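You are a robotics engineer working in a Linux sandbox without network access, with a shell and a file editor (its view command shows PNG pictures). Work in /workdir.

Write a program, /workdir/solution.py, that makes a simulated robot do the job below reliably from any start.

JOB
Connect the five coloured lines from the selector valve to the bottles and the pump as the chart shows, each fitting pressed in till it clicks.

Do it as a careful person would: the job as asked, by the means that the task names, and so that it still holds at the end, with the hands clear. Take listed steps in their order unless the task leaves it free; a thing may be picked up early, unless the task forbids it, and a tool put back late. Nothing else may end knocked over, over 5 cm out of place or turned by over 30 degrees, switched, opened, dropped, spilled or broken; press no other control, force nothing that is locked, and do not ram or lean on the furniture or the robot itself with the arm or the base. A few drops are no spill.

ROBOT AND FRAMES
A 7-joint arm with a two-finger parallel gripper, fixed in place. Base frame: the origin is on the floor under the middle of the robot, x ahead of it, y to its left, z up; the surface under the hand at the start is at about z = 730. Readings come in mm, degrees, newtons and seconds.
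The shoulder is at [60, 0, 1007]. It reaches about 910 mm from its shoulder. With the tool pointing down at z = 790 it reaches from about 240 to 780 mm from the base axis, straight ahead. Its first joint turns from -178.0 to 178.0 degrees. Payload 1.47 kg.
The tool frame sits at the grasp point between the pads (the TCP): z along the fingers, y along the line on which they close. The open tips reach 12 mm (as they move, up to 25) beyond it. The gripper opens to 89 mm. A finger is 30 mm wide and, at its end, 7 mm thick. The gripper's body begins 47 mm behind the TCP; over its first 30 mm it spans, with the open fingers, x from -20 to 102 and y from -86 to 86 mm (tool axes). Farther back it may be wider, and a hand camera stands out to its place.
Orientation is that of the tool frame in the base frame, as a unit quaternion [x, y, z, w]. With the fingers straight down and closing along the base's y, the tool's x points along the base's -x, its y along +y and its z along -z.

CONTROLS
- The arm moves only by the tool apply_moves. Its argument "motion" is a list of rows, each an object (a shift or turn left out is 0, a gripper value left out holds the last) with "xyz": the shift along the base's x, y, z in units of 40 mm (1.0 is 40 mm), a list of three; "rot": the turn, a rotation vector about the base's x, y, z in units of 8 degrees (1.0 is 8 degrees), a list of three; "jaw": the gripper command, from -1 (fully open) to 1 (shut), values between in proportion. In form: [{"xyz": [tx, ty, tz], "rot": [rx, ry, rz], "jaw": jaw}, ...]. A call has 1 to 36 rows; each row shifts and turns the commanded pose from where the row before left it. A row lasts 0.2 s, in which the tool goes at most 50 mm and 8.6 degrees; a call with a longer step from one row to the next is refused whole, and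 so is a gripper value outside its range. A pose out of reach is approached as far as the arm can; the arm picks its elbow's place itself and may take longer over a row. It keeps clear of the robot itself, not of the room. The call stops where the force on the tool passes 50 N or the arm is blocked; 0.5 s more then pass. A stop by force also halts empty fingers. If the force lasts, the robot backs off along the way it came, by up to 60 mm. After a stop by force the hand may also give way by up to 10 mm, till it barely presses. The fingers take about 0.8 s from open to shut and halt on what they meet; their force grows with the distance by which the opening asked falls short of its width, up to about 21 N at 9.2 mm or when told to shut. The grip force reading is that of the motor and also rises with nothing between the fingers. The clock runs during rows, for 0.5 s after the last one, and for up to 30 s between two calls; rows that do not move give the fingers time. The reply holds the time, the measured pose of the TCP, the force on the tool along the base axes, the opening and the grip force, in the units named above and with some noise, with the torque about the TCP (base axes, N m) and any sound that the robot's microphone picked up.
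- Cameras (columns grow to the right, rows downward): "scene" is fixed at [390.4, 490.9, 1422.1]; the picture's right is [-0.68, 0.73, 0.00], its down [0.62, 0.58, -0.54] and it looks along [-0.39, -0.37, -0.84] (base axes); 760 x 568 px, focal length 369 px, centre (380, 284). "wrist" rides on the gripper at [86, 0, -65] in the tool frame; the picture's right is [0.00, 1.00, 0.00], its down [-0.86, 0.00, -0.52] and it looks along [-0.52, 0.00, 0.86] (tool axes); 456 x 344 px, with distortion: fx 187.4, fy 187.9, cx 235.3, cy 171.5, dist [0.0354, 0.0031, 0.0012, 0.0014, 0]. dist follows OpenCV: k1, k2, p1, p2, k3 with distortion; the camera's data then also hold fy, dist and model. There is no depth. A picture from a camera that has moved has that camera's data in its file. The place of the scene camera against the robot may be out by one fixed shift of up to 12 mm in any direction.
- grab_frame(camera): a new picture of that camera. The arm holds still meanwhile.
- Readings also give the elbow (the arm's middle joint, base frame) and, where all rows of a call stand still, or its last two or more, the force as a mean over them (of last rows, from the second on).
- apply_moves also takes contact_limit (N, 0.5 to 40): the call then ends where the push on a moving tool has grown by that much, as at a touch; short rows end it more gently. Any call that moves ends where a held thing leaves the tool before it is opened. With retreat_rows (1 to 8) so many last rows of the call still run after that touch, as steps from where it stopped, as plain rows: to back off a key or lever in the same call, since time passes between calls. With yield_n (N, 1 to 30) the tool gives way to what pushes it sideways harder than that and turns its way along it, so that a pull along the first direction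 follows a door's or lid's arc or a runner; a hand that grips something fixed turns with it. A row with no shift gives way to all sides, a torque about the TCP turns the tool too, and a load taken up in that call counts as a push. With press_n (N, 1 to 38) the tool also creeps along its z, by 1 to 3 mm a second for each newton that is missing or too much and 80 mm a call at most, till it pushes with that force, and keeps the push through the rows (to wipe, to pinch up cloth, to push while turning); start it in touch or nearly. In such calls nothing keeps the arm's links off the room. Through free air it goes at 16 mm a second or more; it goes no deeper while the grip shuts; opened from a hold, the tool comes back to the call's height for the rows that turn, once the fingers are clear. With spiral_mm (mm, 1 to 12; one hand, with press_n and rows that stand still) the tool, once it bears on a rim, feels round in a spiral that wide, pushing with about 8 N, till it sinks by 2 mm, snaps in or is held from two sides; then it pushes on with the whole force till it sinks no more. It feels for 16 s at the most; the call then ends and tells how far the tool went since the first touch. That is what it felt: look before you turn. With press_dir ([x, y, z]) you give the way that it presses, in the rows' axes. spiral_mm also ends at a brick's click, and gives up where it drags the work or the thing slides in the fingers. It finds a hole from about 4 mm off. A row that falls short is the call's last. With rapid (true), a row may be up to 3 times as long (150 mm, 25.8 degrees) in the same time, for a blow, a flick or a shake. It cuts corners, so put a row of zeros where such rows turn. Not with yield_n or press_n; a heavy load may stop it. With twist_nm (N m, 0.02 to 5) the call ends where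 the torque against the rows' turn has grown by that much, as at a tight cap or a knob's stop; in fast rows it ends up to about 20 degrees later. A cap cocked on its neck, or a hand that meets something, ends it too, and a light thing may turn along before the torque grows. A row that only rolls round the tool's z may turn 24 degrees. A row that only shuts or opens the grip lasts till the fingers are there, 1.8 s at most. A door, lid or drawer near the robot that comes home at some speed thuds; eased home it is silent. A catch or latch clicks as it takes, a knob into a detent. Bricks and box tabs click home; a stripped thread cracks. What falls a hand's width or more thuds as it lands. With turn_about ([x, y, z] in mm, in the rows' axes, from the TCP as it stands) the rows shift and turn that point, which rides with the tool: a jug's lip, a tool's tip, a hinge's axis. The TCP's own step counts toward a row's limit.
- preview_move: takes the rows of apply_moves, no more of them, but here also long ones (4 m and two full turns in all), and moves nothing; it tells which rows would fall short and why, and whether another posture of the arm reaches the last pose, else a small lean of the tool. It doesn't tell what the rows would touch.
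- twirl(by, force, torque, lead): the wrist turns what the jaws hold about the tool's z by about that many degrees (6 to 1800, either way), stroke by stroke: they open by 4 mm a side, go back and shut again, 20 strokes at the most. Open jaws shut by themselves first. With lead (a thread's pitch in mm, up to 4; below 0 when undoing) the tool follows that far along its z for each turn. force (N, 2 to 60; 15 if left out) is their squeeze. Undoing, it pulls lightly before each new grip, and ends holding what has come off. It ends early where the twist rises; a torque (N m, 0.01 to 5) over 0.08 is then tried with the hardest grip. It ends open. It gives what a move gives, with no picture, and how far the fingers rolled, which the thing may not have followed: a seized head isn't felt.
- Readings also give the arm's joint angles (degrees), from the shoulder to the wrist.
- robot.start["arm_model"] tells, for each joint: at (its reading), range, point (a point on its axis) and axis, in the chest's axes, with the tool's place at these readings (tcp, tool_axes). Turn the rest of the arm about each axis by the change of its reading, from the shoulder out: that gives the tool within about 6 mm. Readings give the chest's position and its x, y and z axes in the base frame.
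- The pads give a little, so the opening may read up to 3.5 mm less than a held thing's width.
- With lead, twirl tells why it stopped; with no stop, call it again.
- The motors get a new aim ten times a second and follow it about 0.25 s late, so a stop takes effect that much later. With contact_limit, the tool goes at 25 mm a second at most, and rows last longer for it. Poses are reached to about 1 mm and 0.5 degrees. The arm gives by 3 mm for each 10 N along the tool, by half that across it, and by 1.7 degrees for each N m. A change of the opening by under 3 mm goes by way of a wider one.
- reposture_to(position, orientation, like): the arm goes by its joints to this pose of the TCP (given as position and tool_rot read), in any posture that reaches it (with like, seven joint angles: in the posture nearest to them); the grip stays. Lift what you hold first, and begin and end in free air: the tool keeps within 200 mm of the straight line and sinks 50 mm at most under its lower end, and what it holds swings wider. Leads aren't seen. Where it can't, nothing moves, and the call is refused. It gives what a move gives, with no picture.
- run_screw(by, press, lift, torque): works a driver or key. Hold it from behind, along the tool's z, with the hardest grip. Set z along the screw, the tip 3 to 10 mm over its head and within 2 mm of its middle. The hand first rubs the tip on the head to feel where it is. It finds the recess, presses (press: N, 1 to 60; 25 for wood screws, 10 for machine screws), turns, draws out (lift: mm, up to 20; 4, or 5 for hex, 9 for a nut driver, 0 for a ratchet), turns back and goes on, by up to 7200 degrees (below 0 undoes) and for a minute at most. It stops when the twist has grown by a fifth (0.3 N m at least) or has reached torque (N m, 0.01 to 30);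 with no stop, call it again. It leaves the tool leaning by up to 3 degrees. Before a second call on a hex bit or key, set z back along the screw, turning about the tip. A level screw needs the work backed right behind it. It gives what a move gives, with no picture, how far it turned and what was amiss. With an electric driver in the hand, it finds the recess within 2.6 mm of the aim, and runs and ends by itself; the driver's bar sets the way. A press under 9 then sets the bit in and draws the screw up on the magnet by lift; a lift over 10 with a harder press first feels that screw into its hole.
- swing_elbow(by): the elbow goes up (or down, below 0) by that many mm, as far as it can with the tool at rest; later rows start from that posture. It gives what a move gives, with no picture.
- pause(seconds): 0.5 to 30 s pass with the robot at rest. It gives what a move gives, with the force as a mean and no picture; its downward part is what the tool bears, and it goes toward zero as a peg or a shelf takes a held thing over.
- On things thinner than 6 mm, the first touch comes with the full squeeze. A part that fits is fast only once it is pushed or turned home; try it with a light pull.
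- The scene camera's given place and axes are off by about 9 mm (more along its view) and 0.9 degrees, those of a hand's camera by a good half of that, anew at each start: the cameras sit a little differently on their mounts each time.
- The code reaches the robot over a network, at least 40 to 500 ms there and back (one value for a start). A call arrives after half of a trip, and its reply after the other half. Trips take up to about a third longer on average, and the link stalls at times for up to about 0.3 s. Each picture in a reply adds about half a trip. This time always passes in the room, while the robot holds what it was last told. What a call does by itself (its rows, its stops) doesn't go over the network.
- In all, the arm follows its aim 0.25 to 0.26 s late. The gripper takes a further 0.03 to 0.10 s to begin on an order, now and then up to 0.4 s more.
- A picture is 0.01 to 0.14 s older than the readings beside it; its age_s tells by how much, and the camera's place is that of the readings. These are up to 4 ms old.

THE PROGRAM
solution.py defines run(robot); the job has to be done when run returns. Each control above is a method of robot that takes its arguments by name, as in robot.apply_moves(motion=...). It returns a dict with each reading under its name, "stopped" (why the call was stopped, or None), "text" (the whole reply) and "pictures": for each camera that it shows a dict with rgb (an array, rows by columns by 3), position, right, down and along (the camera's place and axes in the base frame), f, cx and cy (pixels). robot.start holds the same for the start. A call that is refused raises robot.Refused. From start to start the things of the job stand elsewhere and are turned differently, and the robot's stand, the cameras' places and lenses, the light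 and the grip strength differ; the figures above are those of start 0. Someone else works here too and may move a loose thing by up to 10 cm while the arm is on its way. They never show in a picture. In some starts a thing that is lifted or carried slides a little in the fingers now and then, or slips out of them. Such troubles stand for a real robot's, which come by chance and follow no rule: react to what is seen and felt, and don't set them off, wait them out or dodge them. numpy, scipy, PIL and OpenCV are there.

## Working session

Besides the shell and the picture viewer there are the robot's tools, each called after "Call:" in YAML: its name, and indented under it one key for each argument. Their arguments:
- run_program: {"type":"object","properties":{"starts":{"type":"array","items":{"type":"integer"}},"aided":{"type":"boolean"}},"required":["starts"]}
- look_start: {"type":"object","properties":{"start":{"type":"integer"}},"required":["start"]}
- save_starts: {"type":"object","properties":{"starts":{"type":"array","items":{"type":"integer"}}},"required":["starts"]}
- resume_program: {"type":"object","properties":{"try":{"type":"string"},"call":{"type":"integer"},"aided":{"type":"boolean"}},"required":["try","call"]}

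Start 0 reads:
clock: 0.0
position: [95.7, 440.2, 1070.1]
tool_rot: [0.0, 1.0, 0.0, 0.0]
wrist_force: [-0.1, -0.4, 0.1]
moment: [0.0, -0.02, 0.04]
opening: 88.8
gripper_force: 0.0
joint angles: [83.8, -7.3, 1.4, 108.0, 0.2, 79.3, -94.8]
elbow: [58.4, 14.2, 1303.8]
chest position: [-0.0, -0.0, 1007.1]
chest axes: [[1.0, 0.0, 0.0], [0.0, 1.0, 0.0], [0.0, 0.0, 1.0]]
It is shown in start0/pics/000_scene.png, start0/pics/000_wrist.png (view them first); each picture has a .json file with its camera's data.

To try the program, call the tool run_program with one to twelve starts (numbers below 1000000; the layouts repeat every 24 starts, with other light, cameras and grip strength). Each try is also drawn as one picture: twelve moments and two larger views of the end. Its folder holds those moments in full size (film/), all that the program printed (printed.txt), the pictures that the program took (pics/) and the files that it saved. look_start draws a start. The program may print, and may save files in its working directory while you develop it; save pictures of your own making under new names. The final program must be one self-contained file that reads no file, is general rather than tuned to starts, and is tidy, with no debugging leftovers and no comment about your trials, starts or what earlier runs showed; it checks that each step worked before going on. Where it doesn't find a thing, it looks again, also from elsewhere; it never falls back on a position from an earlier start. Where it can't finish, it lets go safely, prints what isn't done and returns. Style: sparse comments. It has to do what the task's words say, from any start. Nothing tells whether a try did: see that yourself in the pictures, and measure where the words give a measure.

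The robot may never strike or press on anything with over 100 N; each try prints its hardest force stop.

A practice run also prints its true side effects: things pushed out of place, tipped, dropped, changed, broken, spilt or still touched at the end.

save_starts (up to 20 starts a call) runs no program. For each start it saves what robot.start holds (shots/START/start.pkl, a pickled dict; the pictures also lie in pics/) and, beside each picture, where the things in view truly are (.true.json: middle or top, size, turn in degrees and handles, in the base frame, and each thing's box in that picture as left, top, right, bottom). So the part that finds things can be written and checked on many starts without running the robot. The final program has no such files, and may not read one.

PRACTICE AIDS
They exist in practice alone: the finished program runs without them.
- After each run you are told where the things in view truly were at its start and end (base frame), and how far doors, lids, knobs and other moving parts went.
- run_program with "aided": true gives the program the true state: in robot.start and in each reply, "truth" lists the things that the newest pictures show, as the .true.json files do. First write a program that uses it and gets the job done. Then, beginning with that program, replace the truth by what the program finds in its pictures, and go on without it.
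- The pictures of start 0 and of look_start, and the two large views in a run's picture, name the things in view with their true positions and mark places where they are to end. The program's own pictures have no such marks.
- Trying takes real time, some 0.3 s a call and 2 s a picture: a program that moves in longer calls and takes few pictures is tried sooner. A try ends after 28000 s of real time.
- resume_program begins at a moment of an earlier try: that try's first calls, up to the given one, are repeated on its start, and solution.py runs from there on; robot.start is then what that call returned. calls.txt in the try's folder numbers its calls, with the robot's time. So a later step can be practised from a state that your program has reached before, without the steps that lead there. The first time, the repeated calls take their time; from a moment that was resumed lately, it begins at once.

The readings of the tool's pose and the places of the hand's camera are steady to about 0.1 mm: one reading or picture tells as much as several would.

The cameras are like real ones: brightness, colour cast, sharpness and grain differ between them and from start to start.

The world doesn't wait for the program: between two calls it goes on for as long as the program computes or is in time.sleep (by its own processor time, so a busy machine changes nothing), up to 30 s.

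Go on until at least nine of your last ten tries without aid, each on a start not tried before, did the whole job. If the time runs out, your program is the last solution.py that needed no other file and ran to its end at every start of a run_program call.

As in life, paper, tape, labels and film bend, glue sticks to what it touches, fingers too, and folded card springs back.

```bash
cd /workdir; ls -laR . | head -50; cat start0/pics/*.json; nproc; free -g
```

```text
.:
total 16
drwxr-xr-x  4 agent agent 4096 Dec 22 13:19 .
drwxr-xr-x 22 root  root  4096 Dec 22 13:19 ..
drwxr-xr-x  2 agent agent 4096 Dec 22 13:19 pics
drwxr-xr-x  3 agent agent 4096 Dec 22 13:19 start0

./pics:
total 8
drwxr-xr-x 2 agent agent 4096 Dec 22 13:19 .
drwxr-xr-x 4 agent agent 4096 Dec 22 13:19 ..

./start0:
total 12
drwxr-xr-x 3 agent agent 4096 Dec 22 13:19 .
drwxr-xr-x 4 agent agent 4096 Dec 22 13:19 ..
drwxr-xr-x 2 agent agent 4096 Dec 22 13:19 pics

./start0/pics:
total 768
drwxr-xr-x 2 agent agent   4096 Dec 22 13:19 .
drwxr-xr-x 3 agent agent   4096 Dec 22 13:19 ..
-rw-r--r-- 1 agent agent    196 Jan  1  1970 000_scene.json
-rw-r--r-- 1 agent agent 527283 Jan  1  1970 000_scene.png
-rw-r--r-- 1 agent agent    270 Jan  1  1970 000_wrist.json
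-rw-r--r-- 1 agent agent 237906 Jan  1  1970 000_wrist.png
{"position": [390.4, 490.9, 1422.1], "right": [-0.6847, 0.7288, 0.0], "down": [0.6156, 0.5783, -0.5354], "along": [-0.3902, -0.3666, -0.8446], "f": 368.6, "cx": 380.0, "cy": 284.0, "age_s": 0.111}{"position": [8.9, 439.9, 1135.0], "right": [-0.0001, 1.0, -0.0012], "down": [0.8566, 0.0007, 0.5161], "along": [0.5161, -0.0009, -0.8566], "f": 187.4, "cx": 235.3, "cy": 171.5, "fy": 187.9, "dist": [0.0354, 0.0031, 0.0012, 0.0014, 0], "model": "radial", "age_s": 0.029}2
               total        used        free      shared  buff/cache   available
Mem:               3           0           3           0           0           3
Swap:              0           0           0
```

View /workdir/start0/pics/000_scene.png

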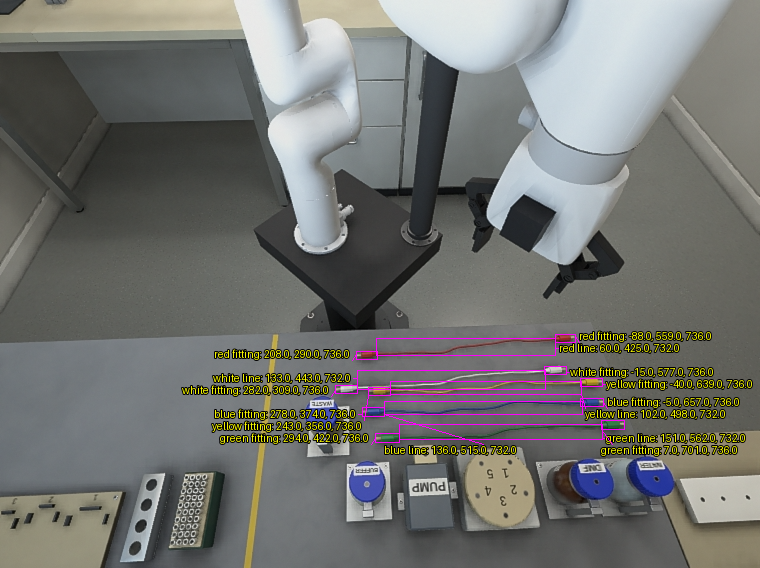

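View /workdir/start0/pics/000_wrist.png

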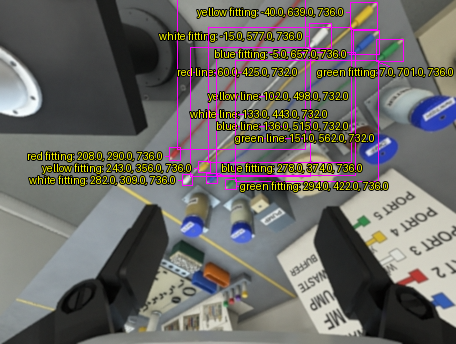

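Call:
save_starts:
  starts: [0,1,2,3,4,5,6,7,8,9,10,11]

```text
shots/0: start.pkl, pics/000_scene.true.json, pics/000_wrist.true.json
shots/1: start.pkl, pics/000_scene.true.json, pics/000_wrist.true.json
shots/2: start.pkl, pics/000_scene.true.json, pics/000_wrist.true.json
shots/3: start.pkl, pics/000_scene.true.json, pics/000_wrist.true.json
shots/4: start.pkl, pics/000_scene.true.json, pics/000_wrist.true.json
shots/5: start.pkl, pics/000_scene.true.json, pics/000_wrist.true.json
shots/6: start.pkl, pics/000_scene.true.json, pics/000_wrist.true.json
shots/7: start.pkl, pics/000_scene.true.json, pics/000_wrist.true.json
shots/8: start.pkl, pics/000_scene.true.json, pics/000_wrist.true.json
shots/9: start.pkl, pics/000_scene.true.json, pics/000_wrist.true.json
shots/10: start.pkl, pics/000_scene.true.json, pics/000_wrist.true.json
shots/11: start.pkl, pics/000_scene.true.json, pics/000_wrist.true.json
```

Call:
save_starts:
  starts: [12,13,14,15,16,17,18,19,20,21,22,23]

```text
shots/12: start.pkl, pics/000_scene.true.json, pics/000_wrist.true.json
shots/13: start.pkl, pics/000_scene.true.json, pics/000_wrist.true.json
shots/14: start.pkl, pics/000_scene.true.json, pics/000_wrist.true.json
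shots/15: start.pkl, pics/000_scene.true.json, pics/000_wrist.true.json
shots/16: start.pkl, pics/000_scene.true.json, pics/000_wrist.true.json
shots/17: start.pkl, pics/000_scene.true.json, pics/000_wrist.true.json
shots/18: start.pkl, pics/000_scene.true.json, pics/000_wrist.true.json
shots/19: start.pkl, pics/000_scene.true.json, pics/000_wrist.true.json
shots/20: start.pkl, pics/000_scene.true.json, pics/000_wrist.true.json
shots/21: start.pkl, pics/000_scene.true.json, pics/000_wrist.true.json
shots/22: start.pkl, pics/000_scene.true.json, pics/000_wrist.true.json
shots/23: start.pkl, pics/000_scene.true.json, pics/000_wrist.true.json
```

```bash
cd /workdir; ls -R shots/0; cat shots/0/pics/000_scene.true.json; echo; cat shots/0/pics/000_wrist.true.json; python3 -c "
import pickle
d=pickle.load(open('shots/0/start.pkl','rb'))
for k,v in d.items():
    if k!='pictures': print(k,v)
    else:
        for c,p in v.items(): print(c,{a:(b if a!='rgb' else b.shape) for a,b in p.items()})
"; python3 -V; pip list 2>/dev/null
```

```text
shots/0:
pics
start.pkl

shots/0/pics:
000_scene.json
000_scene.png
000_scene.true.json
000_wrist.json
000_wrist.png
000_wrist.true.json
{"time_s": 0.0, "things": [{"name": "red line", "centre": [60.0, 425.0, 732.0], "corners": [[-73.0, 546.0, 736.0], [193.0, 304.0, 736.0], [193.0, 304.0, 736.0], [-73.0, 546.0, 736.0]], "top_z": 736.0, "box": [376, 338, 555, 355]}, {"name": "red fitting", "centre": [-88.0, 559.0, 736.0], "size": [14.0, 14.0, 40.0], "yaw": 48.0, "tilt": 90, "foot_top_z": [727.0, 745.0], "box": [555, 334, 575, 342]}, {"name": "red fitting", "centre": [208.0, 290.0, 736.0], "size": [14.0, 14.0, 40.0], "yaw": 48.0, "tilt": 90, "foot_top_z": [727.0, 745.0], "box": [356, 351, 377, 359]}, {"name": "white line", "centre": [133.0, 443.0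, 732.0], "corners": [[0.0, 564.0, 736.0], [267.0, 323.0, 736.0], [267.0, 323.0, 736.0], [0.0, 564.0, 736.0]], "top_z": 736.0, "box": [357, 370, 545, 389]}, {"name": "white fitting", "centre": [-15.0, 577.0, 736.0], "size": [14.0, 14.0, 40.0], "yaw": 48.0, "tilt": 90, "foot_top_z": [727.0, 745.0], "box": [544, 366, 566, 374]}, {"name": "white fitting", "centre": [282.0, 309.0, 736.0], "size": [14.0, 14.0, 40.0], "yaw": 48.0, "tilt": 90, "foot_top_z": [727.0, 745.0], "box": [335, 385, 357, 393]}, {"name": "yellow line", "centre": [102.0, 498.0, 732.0], "corners": [[-25.0, 625.0, 736.0], [229.0, 371.0, 736.0], [229.0, 371.0, 736.0], [-25.0, 625.0, 736.0]], "top_z": 736.0, "box": [390, 381, 581, 394]}, {"name": "yellow fitting", "centre": [-40.0, 639.0, 736.0], "size": [14.0, 14.0, 40.0], "yaw": 45.0, "tilt": 90, "foot_top_z": [727.0, 745.0], "box": [580, 378, 602, 386]}, {"name": "yellow fitting", "centre": [243.0, 356.0, 736.0], "size": [14.0, 14.0, 40.0], "yaw": 45.0, "tilt": 90, "foot_top_z": [727.0, 745.0], "box": [368, 387, 390, 395]}, {"name": "blue line", "centre": [136.0, 515.0, 732.0], "corners": [[9.0, 643.0, 736.0], [264.0, 388.0, 736.0], [264.0, 388.0, 736.0], [9.0, 643.0, 736.0]], "top_z": 736.0, "box": [384, 401, 582, 414]}, {"name": "blue fitting", "centre": [-5.0, 657.0, 736.0], "size": [14.0, 14.0, 40.0], "yaw": 45.0, "tilt": 90, "foot_top_z": [727.0, 745.0], "box": [580, 398, 603, 406]}, {"name": "blue fitting", "centre": [278.0, 374.0, 736.0], "size": [14.0, 14.0, 40.0], "yaw": 45.0, "tilt": 90, "foot_top_z": [727.0, 745.0], "box": [362, 407, 384, 416]}, {"name": "green line", "centre": [151.0, 562.0, 732.0], "corners": [[22.0, 687.0, 736.0], [280.0, 436.0, 736.0], [280.0, 436.0, 736.0], [22.0, 687.0, 736.0]], "top_z": 736.0, "box": [399, 424, 602, 439]},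 {"name": "green fitting", "centre": [7.0, 701.0, 736.0], "size": [14.0, 14.0, 40.0], "yaw": 46.0, "tilt": 90, "foot_top_z": [727.0, 745.0], "box": [601, 420, 624, 429]}, {"name": "green fitting", "centre": [294.0, 422.0, 736.0], "size": [14.0, 14.0, 40.0], "yaw": 46.0, "tilt": 90, "foot_top_z": [727.0, 745.0], "box": [375, 433, 399, 442]}]}
{"time_s": 0.0, "things": [{"name": "red line", "centre": [60.0, 425.0, 732.0], "corners": [[-73.0, 546.0, 736.0], [193.0, 304.0, 736.0], [193.0, 304.0, 736.0], [-73.0, 546.0, 736.0]], "top_z": 736.0, "box": [177, -5, 305, 149]}, {"name": "red fitting", "centre": [-88.0, 559.0, 736.0], "size": [14.0, 14.0, 40.0], "yaw": 48.0, "tilt": 90, "foot_top_z": [727.0, 745.0]}, {"name": "red fitting", "centre": [208.0, 290.0, 736.0], "size": [14.0, 14.0, 40.0], "yaw": 48.0, "tilt": 90, "foot_top_z": [727.0, 745.0], "box": [169, 147, 180, 160]}, {"name": "white line", "centre": [133.0, 443.0, 732.0], "corners": [[0.0, 564.0, 736.0], [267.0, 323.0, 736.0], [267.0, 323.0, 736.0], [0.0, 564.0, 736.0]], "top_z": 736.0, "box": [190, 47, 310, 176]}, {"name": "white fitting", "centre": [-15.0, 577.0, 736.0], "size": [14.0, 14.0, 40.0], "yaw": 48.0, "tilt": 90, "foot_top_z": [727.0, 745.0], "box": [309, 23, 331, 48]}, {"name": "white fitting", "centre": [282.0, 309.0, 736.0], "size": [14.0, 14.0, 40.0], "yaw": 48.0, "tilt": 90, "foot_top_z": [727.0, 745.0], "box": [182, 174, 192, 185]}, {"name": "yellow line", "centre": [102.0, 498.0, 732.0], "corners": [[-25.0, 625.0, 736.0], [229.0, 371.0, 736.0], [229.0, 371.0, 736.0], [-25.0, 625.0, 736.0]], "top_z": 736.0, "box": [208, 27, 351, 162]}, {"name": "yellow fitting", "centre": [-40.0, 639.0, 736.0], "size": [14.0, 14.0, 40.0], "yaw": 45.0, "tilt": 90, "foot_top_z": [727.0, 745.0], "box": [350, 2, 377, 29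]}, {"name": "yellow fitting", "centre": [243.0, 356.0, 736.0], "size": [14.0, 14.0, 40.0], "yaw": 45.0, "tilt": 90, "foot_top_z": [727.0, 745.0], "box": [198, 161, 210, 172]}, {"name": "blue line", "centre": [136.0, 515.0, 732.0], "corners": [[9.0, 643.0, 736.0], [264.0, 388.0, 736.0], [264.0, 388.0, 736.0], [9.0, 643.0, 736.0]], "top_z": 736.0, "box": [216, 52, 355, 175]}, {"name": "blue fitting", "centre": [-5.0, 657.0, 736.0], "size": [14.0, 14.0, 40.0], "yaw": 45.0, "tilt": 90, "foot_top_z": [727.0, 745.0], "box": [353, 30, 379, 54]}, {"name": "blue fitting", "centre": [278.0, 374.0, 736.0], "size": [14.0, 14.0, 40.0], "yaw": 45.0, "tilt": 90, "foot_top_z": [727.0, 745.0], "box": [206, 173, 217, 183]}, {"name": "green line", "centre": [151.0, 562.0, 732.0], "corners": [[22.0, 687.0, 736.0], [280.0, 436.0, 736.0], [280.0, 436.0, 736.0], [22.0, 687.0, 736.0]], "top_z": 736.0, "box": [235, 60, 378, 181]}, {"name": "green fitting", "centre": [7.0, 701.0, 736.0], "size": [14.0, 14.0, 40.0], "yaw": 46.0, "tilt": 90, "foot_top_z": [727.0, 745.0], "box": [376, 39, 403, 61]}, {"name": "green fitting", "centre": [294.0, 422.0, 736.0], "size": [14.0, 14.0, 40.0], "yaw": 46.0, "tilt": 90, "foot_top_z": [727.0, 745.0], "box": [225, 179, 236, 189]}]}stopped None
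text clock: 0.0
position: [95.7, 440.2, 1070.1]
tool_rot: [0.0, 1.0, 0.0, 0.0]
wrist_force: [-0.1, -0.4, 0.1]
moment: [0.0, -0.02, 0.04]
opening: 88.8
gripper_force: 0.0
joint angles: [83.8, -7.3, 1.4, 108.0, 0.2, 79.3, -94.8]
elbow: [58.4, 14.2, 1303.8]
chest position: [-0.0, -0.0, 1007.1]
chest axes: [[1.0, 0.0, 0.0], [0.0, 1.0, 0.0], [0.0, 0.0, 1.0]]
clock 0.0
position [95.7, 440.2, 1070.1]
tool_rot [0.0, 1.0, 0.0, 0.0]
wrist_force [-0.1, -0.4, 0.1]
moment [0.0, -0.02, 0.04]
opening 88.8
gripper_force 0.0
joint angles [83.8, -7.3, 1.4, 108.0, 0.2, 79.3, -94.8]
elbow [58.4, 14.2, 1303.8]
chest position [-0.0, -0.0, 1007.1]
chest axes [[1.0, 0.0, 0.0], [0.0, 1.0, 0.0], [0.0, 0.0, 1.0]]
scene {'position': array([ 390.4,  490.9, 1422.1]), 'right': array([-0.6847,  0.7288,  0.    ]), 'down': array([ 0.6156,  0.5783, -0.5354]), 'along': array([-0.3902, -0.3666, -0.8446]), 'f': 368.6, 'cx': 380.0, 'cy': 284.0, 'age_s': 0.111, 'rgb': (568, 760, 3)}
wrist {'position': array([   8.9,  439.9, 1135. ]), 'right': array([-1.0e-04,  1.0e+00, -1.2e-03]), 'down': array([8.566e-01, 7.000e-04, 5.161e-01]), 'along': array([ 0.5161, -0.0009, -0.8566]), 'f': 187.4, 'cx': 235.3, 'cy': 171.5, 'fy': 187.9, 'dist': array([0.0354, 0.0031, 0.0012, 0.0014, 0.    ]), 'model': 'radial', 'age_s': 0.029, 'rgb': (344, 456, 3)}
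arm_model {'at': [83.8, -7.31, 1.44, 107.99, 0.18, 79.32, -94.8], 'range': [[-175.0, 175.0], [-116.0, 118.0], [-175.0, 175.0], [-3.0, 181.0], [-175.0, 175.0], [-95.0, 178.0], [-175.0, 175.0]], 'point': [[60.0, 0.0, 0.0], [60.0, 0.0, 0.0], [56.0, -37.1, 290.6], [60.3, 14.8, 297.3], [89.4, 364.5, 310.0], [89.4, 364.5, 310.0], [95.8, 440.3, 213.0]], 'axis': [[0.0, 0.0, 1.0], [-0.9941, 0.108, 0.0], [-0.0137, -0.1265, 0.9919], [-0.9965, 0.0832, -0.0032], [0.0823, 0.9792, -0.1854], [-0.9965, 0.0838, -0.0001], [0.0001, -0.0001, -1.0]], 'slides': [False, False, False, False, False, False, False], 'tcp': [95.8, 440.3, 63.2], 'tool_axes': [[-1.0, 0.0001, -0.0001], [0.0001, 1.0, -0.0001], [0.0001, -0.0001, -1.0]]}
Python 3.13.15
```

View /workdir/shots/0/pics/000_scene.png

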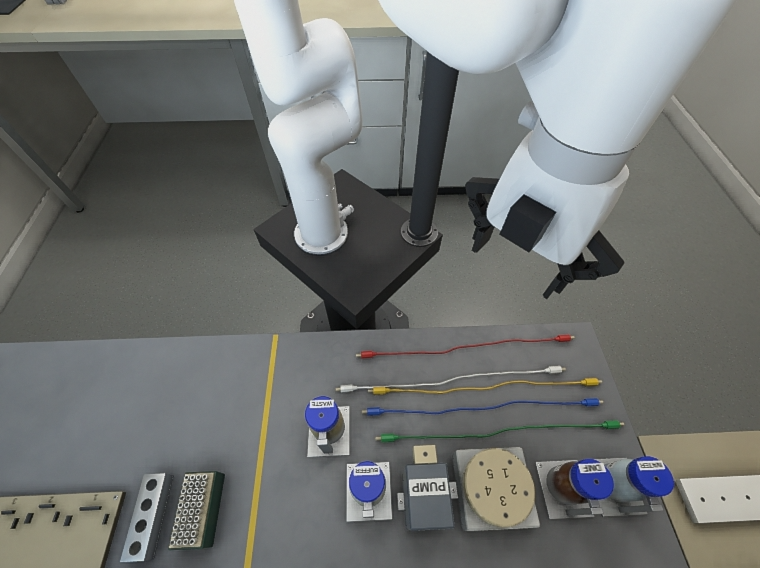

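```bash
cd /workdir; mkdir -p v; python3 -c "
import pickle,cv2,numpy as np
print(cv2.__version__)
for g in range(6):
    ims=[]
    for s in range(g*4,g*4+4):
        d=pickle.load(open(f'shots/{s}/start.pkl','rb'))
        im=d['pictures']['scene']['rgb'][:,:,::-1].copy()
        cv2.putText(im,str(s),(10,30),0,1,(0,0,255),2)
        ims.append(im)
        p=d['pictures']['scene'];w=d['pictures']['wrist']
        print(s,d['position'],d['tool_rot'],d['joint angles'],d['chest position'],p['position'],p['along'],p['f'],im.shape,w['f'],w['rgb'].shape)
    cv2.imwrite(f'v/sc{g}.png',np.vstack([np.hstack(ims[:2]),np.hstack(ims[2:])]))
for g in range(2):
    ims=[]
    for s in range(g*12,g*12+12):
        d=pickle.load(open(f'shots/{s}/start.pkl','rb'))
        im=d['pictures']['wrist']['rgb'][:,:,::-1].copy()
        cv2.putText(im,str(s),(10,30),0,1,(0,0,255),2)
        ims.append(im)
    cv2.imwrite(f'v/wr{g}.png',np.vstack([np.hstack(ims[i*4:i*4+4]) for i in range(3)]))
"
```

```text
4.12.0
0 [95.7, 440.2, 1070.1] [0.0, 1.0, 0.0, 0.0] [83.8, -7.3, 1.4, 108.0, 0.2, 79.3, -94.8] [-0.0, -0.0, 1007.1] [ 390.4  490.9 1422.1] [-0.3902 -0.3666 -0.8446] 368.6 (568, 760, 3) 187.4 (344, 456, 3)
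1 [236.0, 422.4, 1082.6] [0.0, 1.0, 0.0, 0.0] [65.9, -4.1, 1.4, 102.5, 0.1, 81.6, -112.7] [-0.0, 0.0, 1007.0] [ 408.6 -630.7 1270.1] [ 0.349   0.7766 -0.5245] 343.5 (568, 760, 3) 187.4 (344, 456, 3)
2 [282.3, 289.5, 1056.1] [0.0, 1.0, 0.0, 0.0] [51.7, -22.2, 0.7, 124.2, 0.3, 78.0, -127.8] [0.0, 0.0, 1006.9] [  62.7  498.  1261.9] [ 0.5153 -0.078  -0.8534] 284.2 (568, 760, 3) 187.4 (344, 456, 3)
3 [164.4, 324.6, 1080.5] [0.0, 1.0, 0.0, 0.0] [67.8, -26.7, 3.3, 123.7, 1.5, 83.0, -109.4] [0.0, -0.1, 1007.0] [ 402.7  493.8 1419.2] [ 0.1093 -0.2506 -0.9619] 254.7 (568, 760, 3) 187.4 (344, 456, 3)
4 [311.5, 367.0, 1046.5] [0.0, 1.0, 0.0, 0.0] [54.8, -6.7, 0.7, 111.3, 0.1, 75.5, -124.5] [0.0, 0.0, 1006.8] [ 222.2  645.9 1418.8] [ 0.0907 -0.1673 -0.9817] 301.6 (568, 760, 3) 187.4 (344, 456, 3)
5 [158.7, 493.8, 1098.3] [0.0, 1.0, 0.0, 0.0] [77.8, 5.5, 1.0, 88.9, -0.1, 85.6, -101.2] [0.1, -0.0, 1007.0] [ 223.5  640.9 1420.3] [ 0.1422 -0.368  -0.9189] 351.7 (568, 760, 3) 187.4 (344, 456, 3)
6 [-256.9, 468.3, 997.2] [0.0, 1.0, 0.001, 0.0] [88.0, 23.2, 44.9, 88.9, -16.8, 74.8, -45.0] [-0.0, 0.2, 1007.0] [ 383.8  502.1 1264.5] [-0.6557  0.0859 -0.7501] 319.0 (568, 760, 3) 187.4 (344, 456, 3)
7 [-52.4, 476.1, 1025.8] [0.0, 1.0, 0.0, 0.0] [103.0, 2.1, 0.2, 104.8, 0.0, 73.1, -76.7] [-0.0, 0.0, 1007.0] [  48.   642.  1259.7] [-0.0821 -0.3219 -0.9432] 293.9 (568, 760, 3) 187.4 (344, 456, 3)
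8 [-132.7, 408.2, 1011.2] [0.0, 1.0, 0.0, 0.0] [114.5, -4.9, 0.7, 115.1, 0.1, 69.8, -64.8] [-0.0, -0.1, 1007.1] [ 389.5  486.8 1264.9] [-0.4229 -0.5329 -0.7329] 254.7 (568, 760, 3) 187.4 (344, 456, 3)
9 [5.2, 364.8, 1046.2] [0.0, 1.0, 0.0, 0.0] [98.6, -21.4, -0.1, 125.1, 0.0, 76.3, -81.4] [-0.3, -0.1, 1007.0] [ 212.2  643.7 1420.4] [-0.3153 -0.2532 -0.9146] 284.0 (568, 760, 3) 187.4 (344, 456, 3)
10 [375.3, 218.0, 1069.0] [0.0, 1.0, 0.0, 0.0] [55.4, -19.6, -17.3, 118.9, -5.8, 79.9, -139.9] [-0.1, 0.1, 1006.9] [  55.2  489.9 1421.1] [ 0.2077 -0.4051 -0.8903] 322.3 (568, 760, 3) 187.4 (344, 456, 3)
11 [400.2, 353.2, 1086.0] [0.0, 1.0, 0.0, 0.0] [44.7, 2.5, 1.5, 94.4, -0.1, 83.1, -133.9] [-0.1, 0.1, 1006.9] [  61.5  499.9 1421.1] [ 0.4628 -0.0035 -0.8865] 356.3 (568, 760, 3) 187.4 (344, 456, 3)
12 [-80.9, 418.1, 1035.1] [0.0, 1.0, 0.0, 0.0] [107.7, -7.3, 0.9, 113.7, 0.1, 73.6, -71.5] [-0.1, -0.0, 1006.9] [ 383.1  503.5 1265.3] [-0.6844  0.1443 -0.7146] 333.0 (568, 760, 3) 187.4 (344, 456, 3)
13 [-91.3, 425.7, 1055.4] [0.0, 1.0, 0.0, 0.0] [106.3, -5.4, 3.1, 108.4, 0.3, 77.0, -70.7] [-0.1, -0.1, 1007.0] [ 386.6  648.3 1422.2] [-0.5404 -0.0659 -0.8388] 320.2 (568, 760, 3) 187.4 (344, 456, 3)
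14 [184.9, 470.7, 1033.7] [0.0, 1.0, 0.0, 0.0] [74.2, 1.6, 0.9, 104.1, 0.0, 74.3, -104.8] [0.2, 0.1, 1007.1] [ 393.4  638.3 1422.3] [-0.2667 -0.4729 -0.8398] 321.1 (568, 760, 3) 187.4 (344, 456, 3)
15 [81.3, 445.0, 997.3] [0.0, 1.0, 0.0, 0.0] [87.2, -5.6, 0.1, 118.2, 0.0, 67.5, -92.7] [-0.0, 0.0, 1006.9] [ 227.3  643.3 1420.3] [ 0.2948 -0.2701 -0.9166] 299.4 (568, 760, 3) 187.4 (344, 456, 3)
16 [50.5, 402.9, 1056.9] [0.0, 1.0, 0.0, 0.0] [91.0, -14.8, 0.3, 117.5, 0.1, 77.2, -88.7] [0.1, -0.3, 1006.9] [ 403.4 -625.6 1440.1] [ 0.1367  0.9835 -0.1187] 300.4 (568, 760, 3) 187.4 (344, 456, 3)
17 [-81.9, 515.1, 996.0] [0.0, 1.0, 0.0, 0.0] [105.2, 11.4, 0.2, 98.0, 0.0, 70.6, -74.6] [-0.1, 0.0, 1007.1] [ 394.4 -479.  1271.2] [-0.2253  0.8478 -0.48  ] 313.9 (568, 760, 3) 187.4 (344, 456, 3)
18 [72.0, 356.6, 1033.1] [0.0, 1.0, 0.0, 0.0] [86.4, -23.7, 1.4, 129.1, 0.6, 74.6, -92.5] [-0.2, -0.0, 1007.1] [ 384.2  649.2 1424.1] [-0.6392 -0.034  -0.7683] 316.3 (568, 760, 3) 187.4 (344, 456, 3)
19 [-34.7, 368.7, 1018.6] [0.0, 1.0, 0.0, 0.0] [104.0, -18.8, 0.3, 127.4, 0.1, 71.4, -75.7] [-0.1, 0.0, 1007.3] [ 394.9 -627.  1275.3] [-0.2072  0.9257 -0.3164] 365.2 (568, 760, 3) 187.4 (344, 456, 3)
20 [305.8, 390.6, 1031.1] [0.0, 1.0, 0.0, 0.0] [57.1, -3.4, 0.7, 110.1, 0.0, 73.2, -122.2] [0.1, -0.0, 1006.8] [  62.2  644.  1262.4] [ 0.4923 -0.2407 -0.8365] 257.0 (568, 760, 3) 187.4 (344, 456, 3)
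21 [149.7, 338.9, 1063.7] [0.0, 1.0, 0.0, 0.0] [76.0, -25.0, -0.7, 125.2, -0.3, 79.8, -104.6] [-0.0, 0.1, 1007.0] [ 406.7 -626.2 1283.7] [0.27   0.9626 0.0221] 284.5 (568, 760, 3) 187.4 (344, 456, 3)
22 [-2.1, 364.2, 1064.6] [0.0, 1.0, 0.0, 0.0] [99.2, -21.2, 0.4, 122.0, 0.1, 79.3, -80.5] [-0.0, 0.1, 1007.0] [ 386.2  652.3 1422.7] [-0.5583  0.0947 -0.8242] 296.2 (568, 760, 3) 187.4 (344, 456, 3)
23 [72.4, 487.8, 1028.8] [0.0, 1.0, 0.0, 0.0] [88.1, 1.8, 0.4, 104.7, 0.0, 73.5, -91.4] [-0.1, 0.0, 1007.0] [ 387.7  506.5 1262.6] [-0.4982  0.262  -0.8265] 285.7 (568, 760, 3) 187.4 (344, 456, 3)
```

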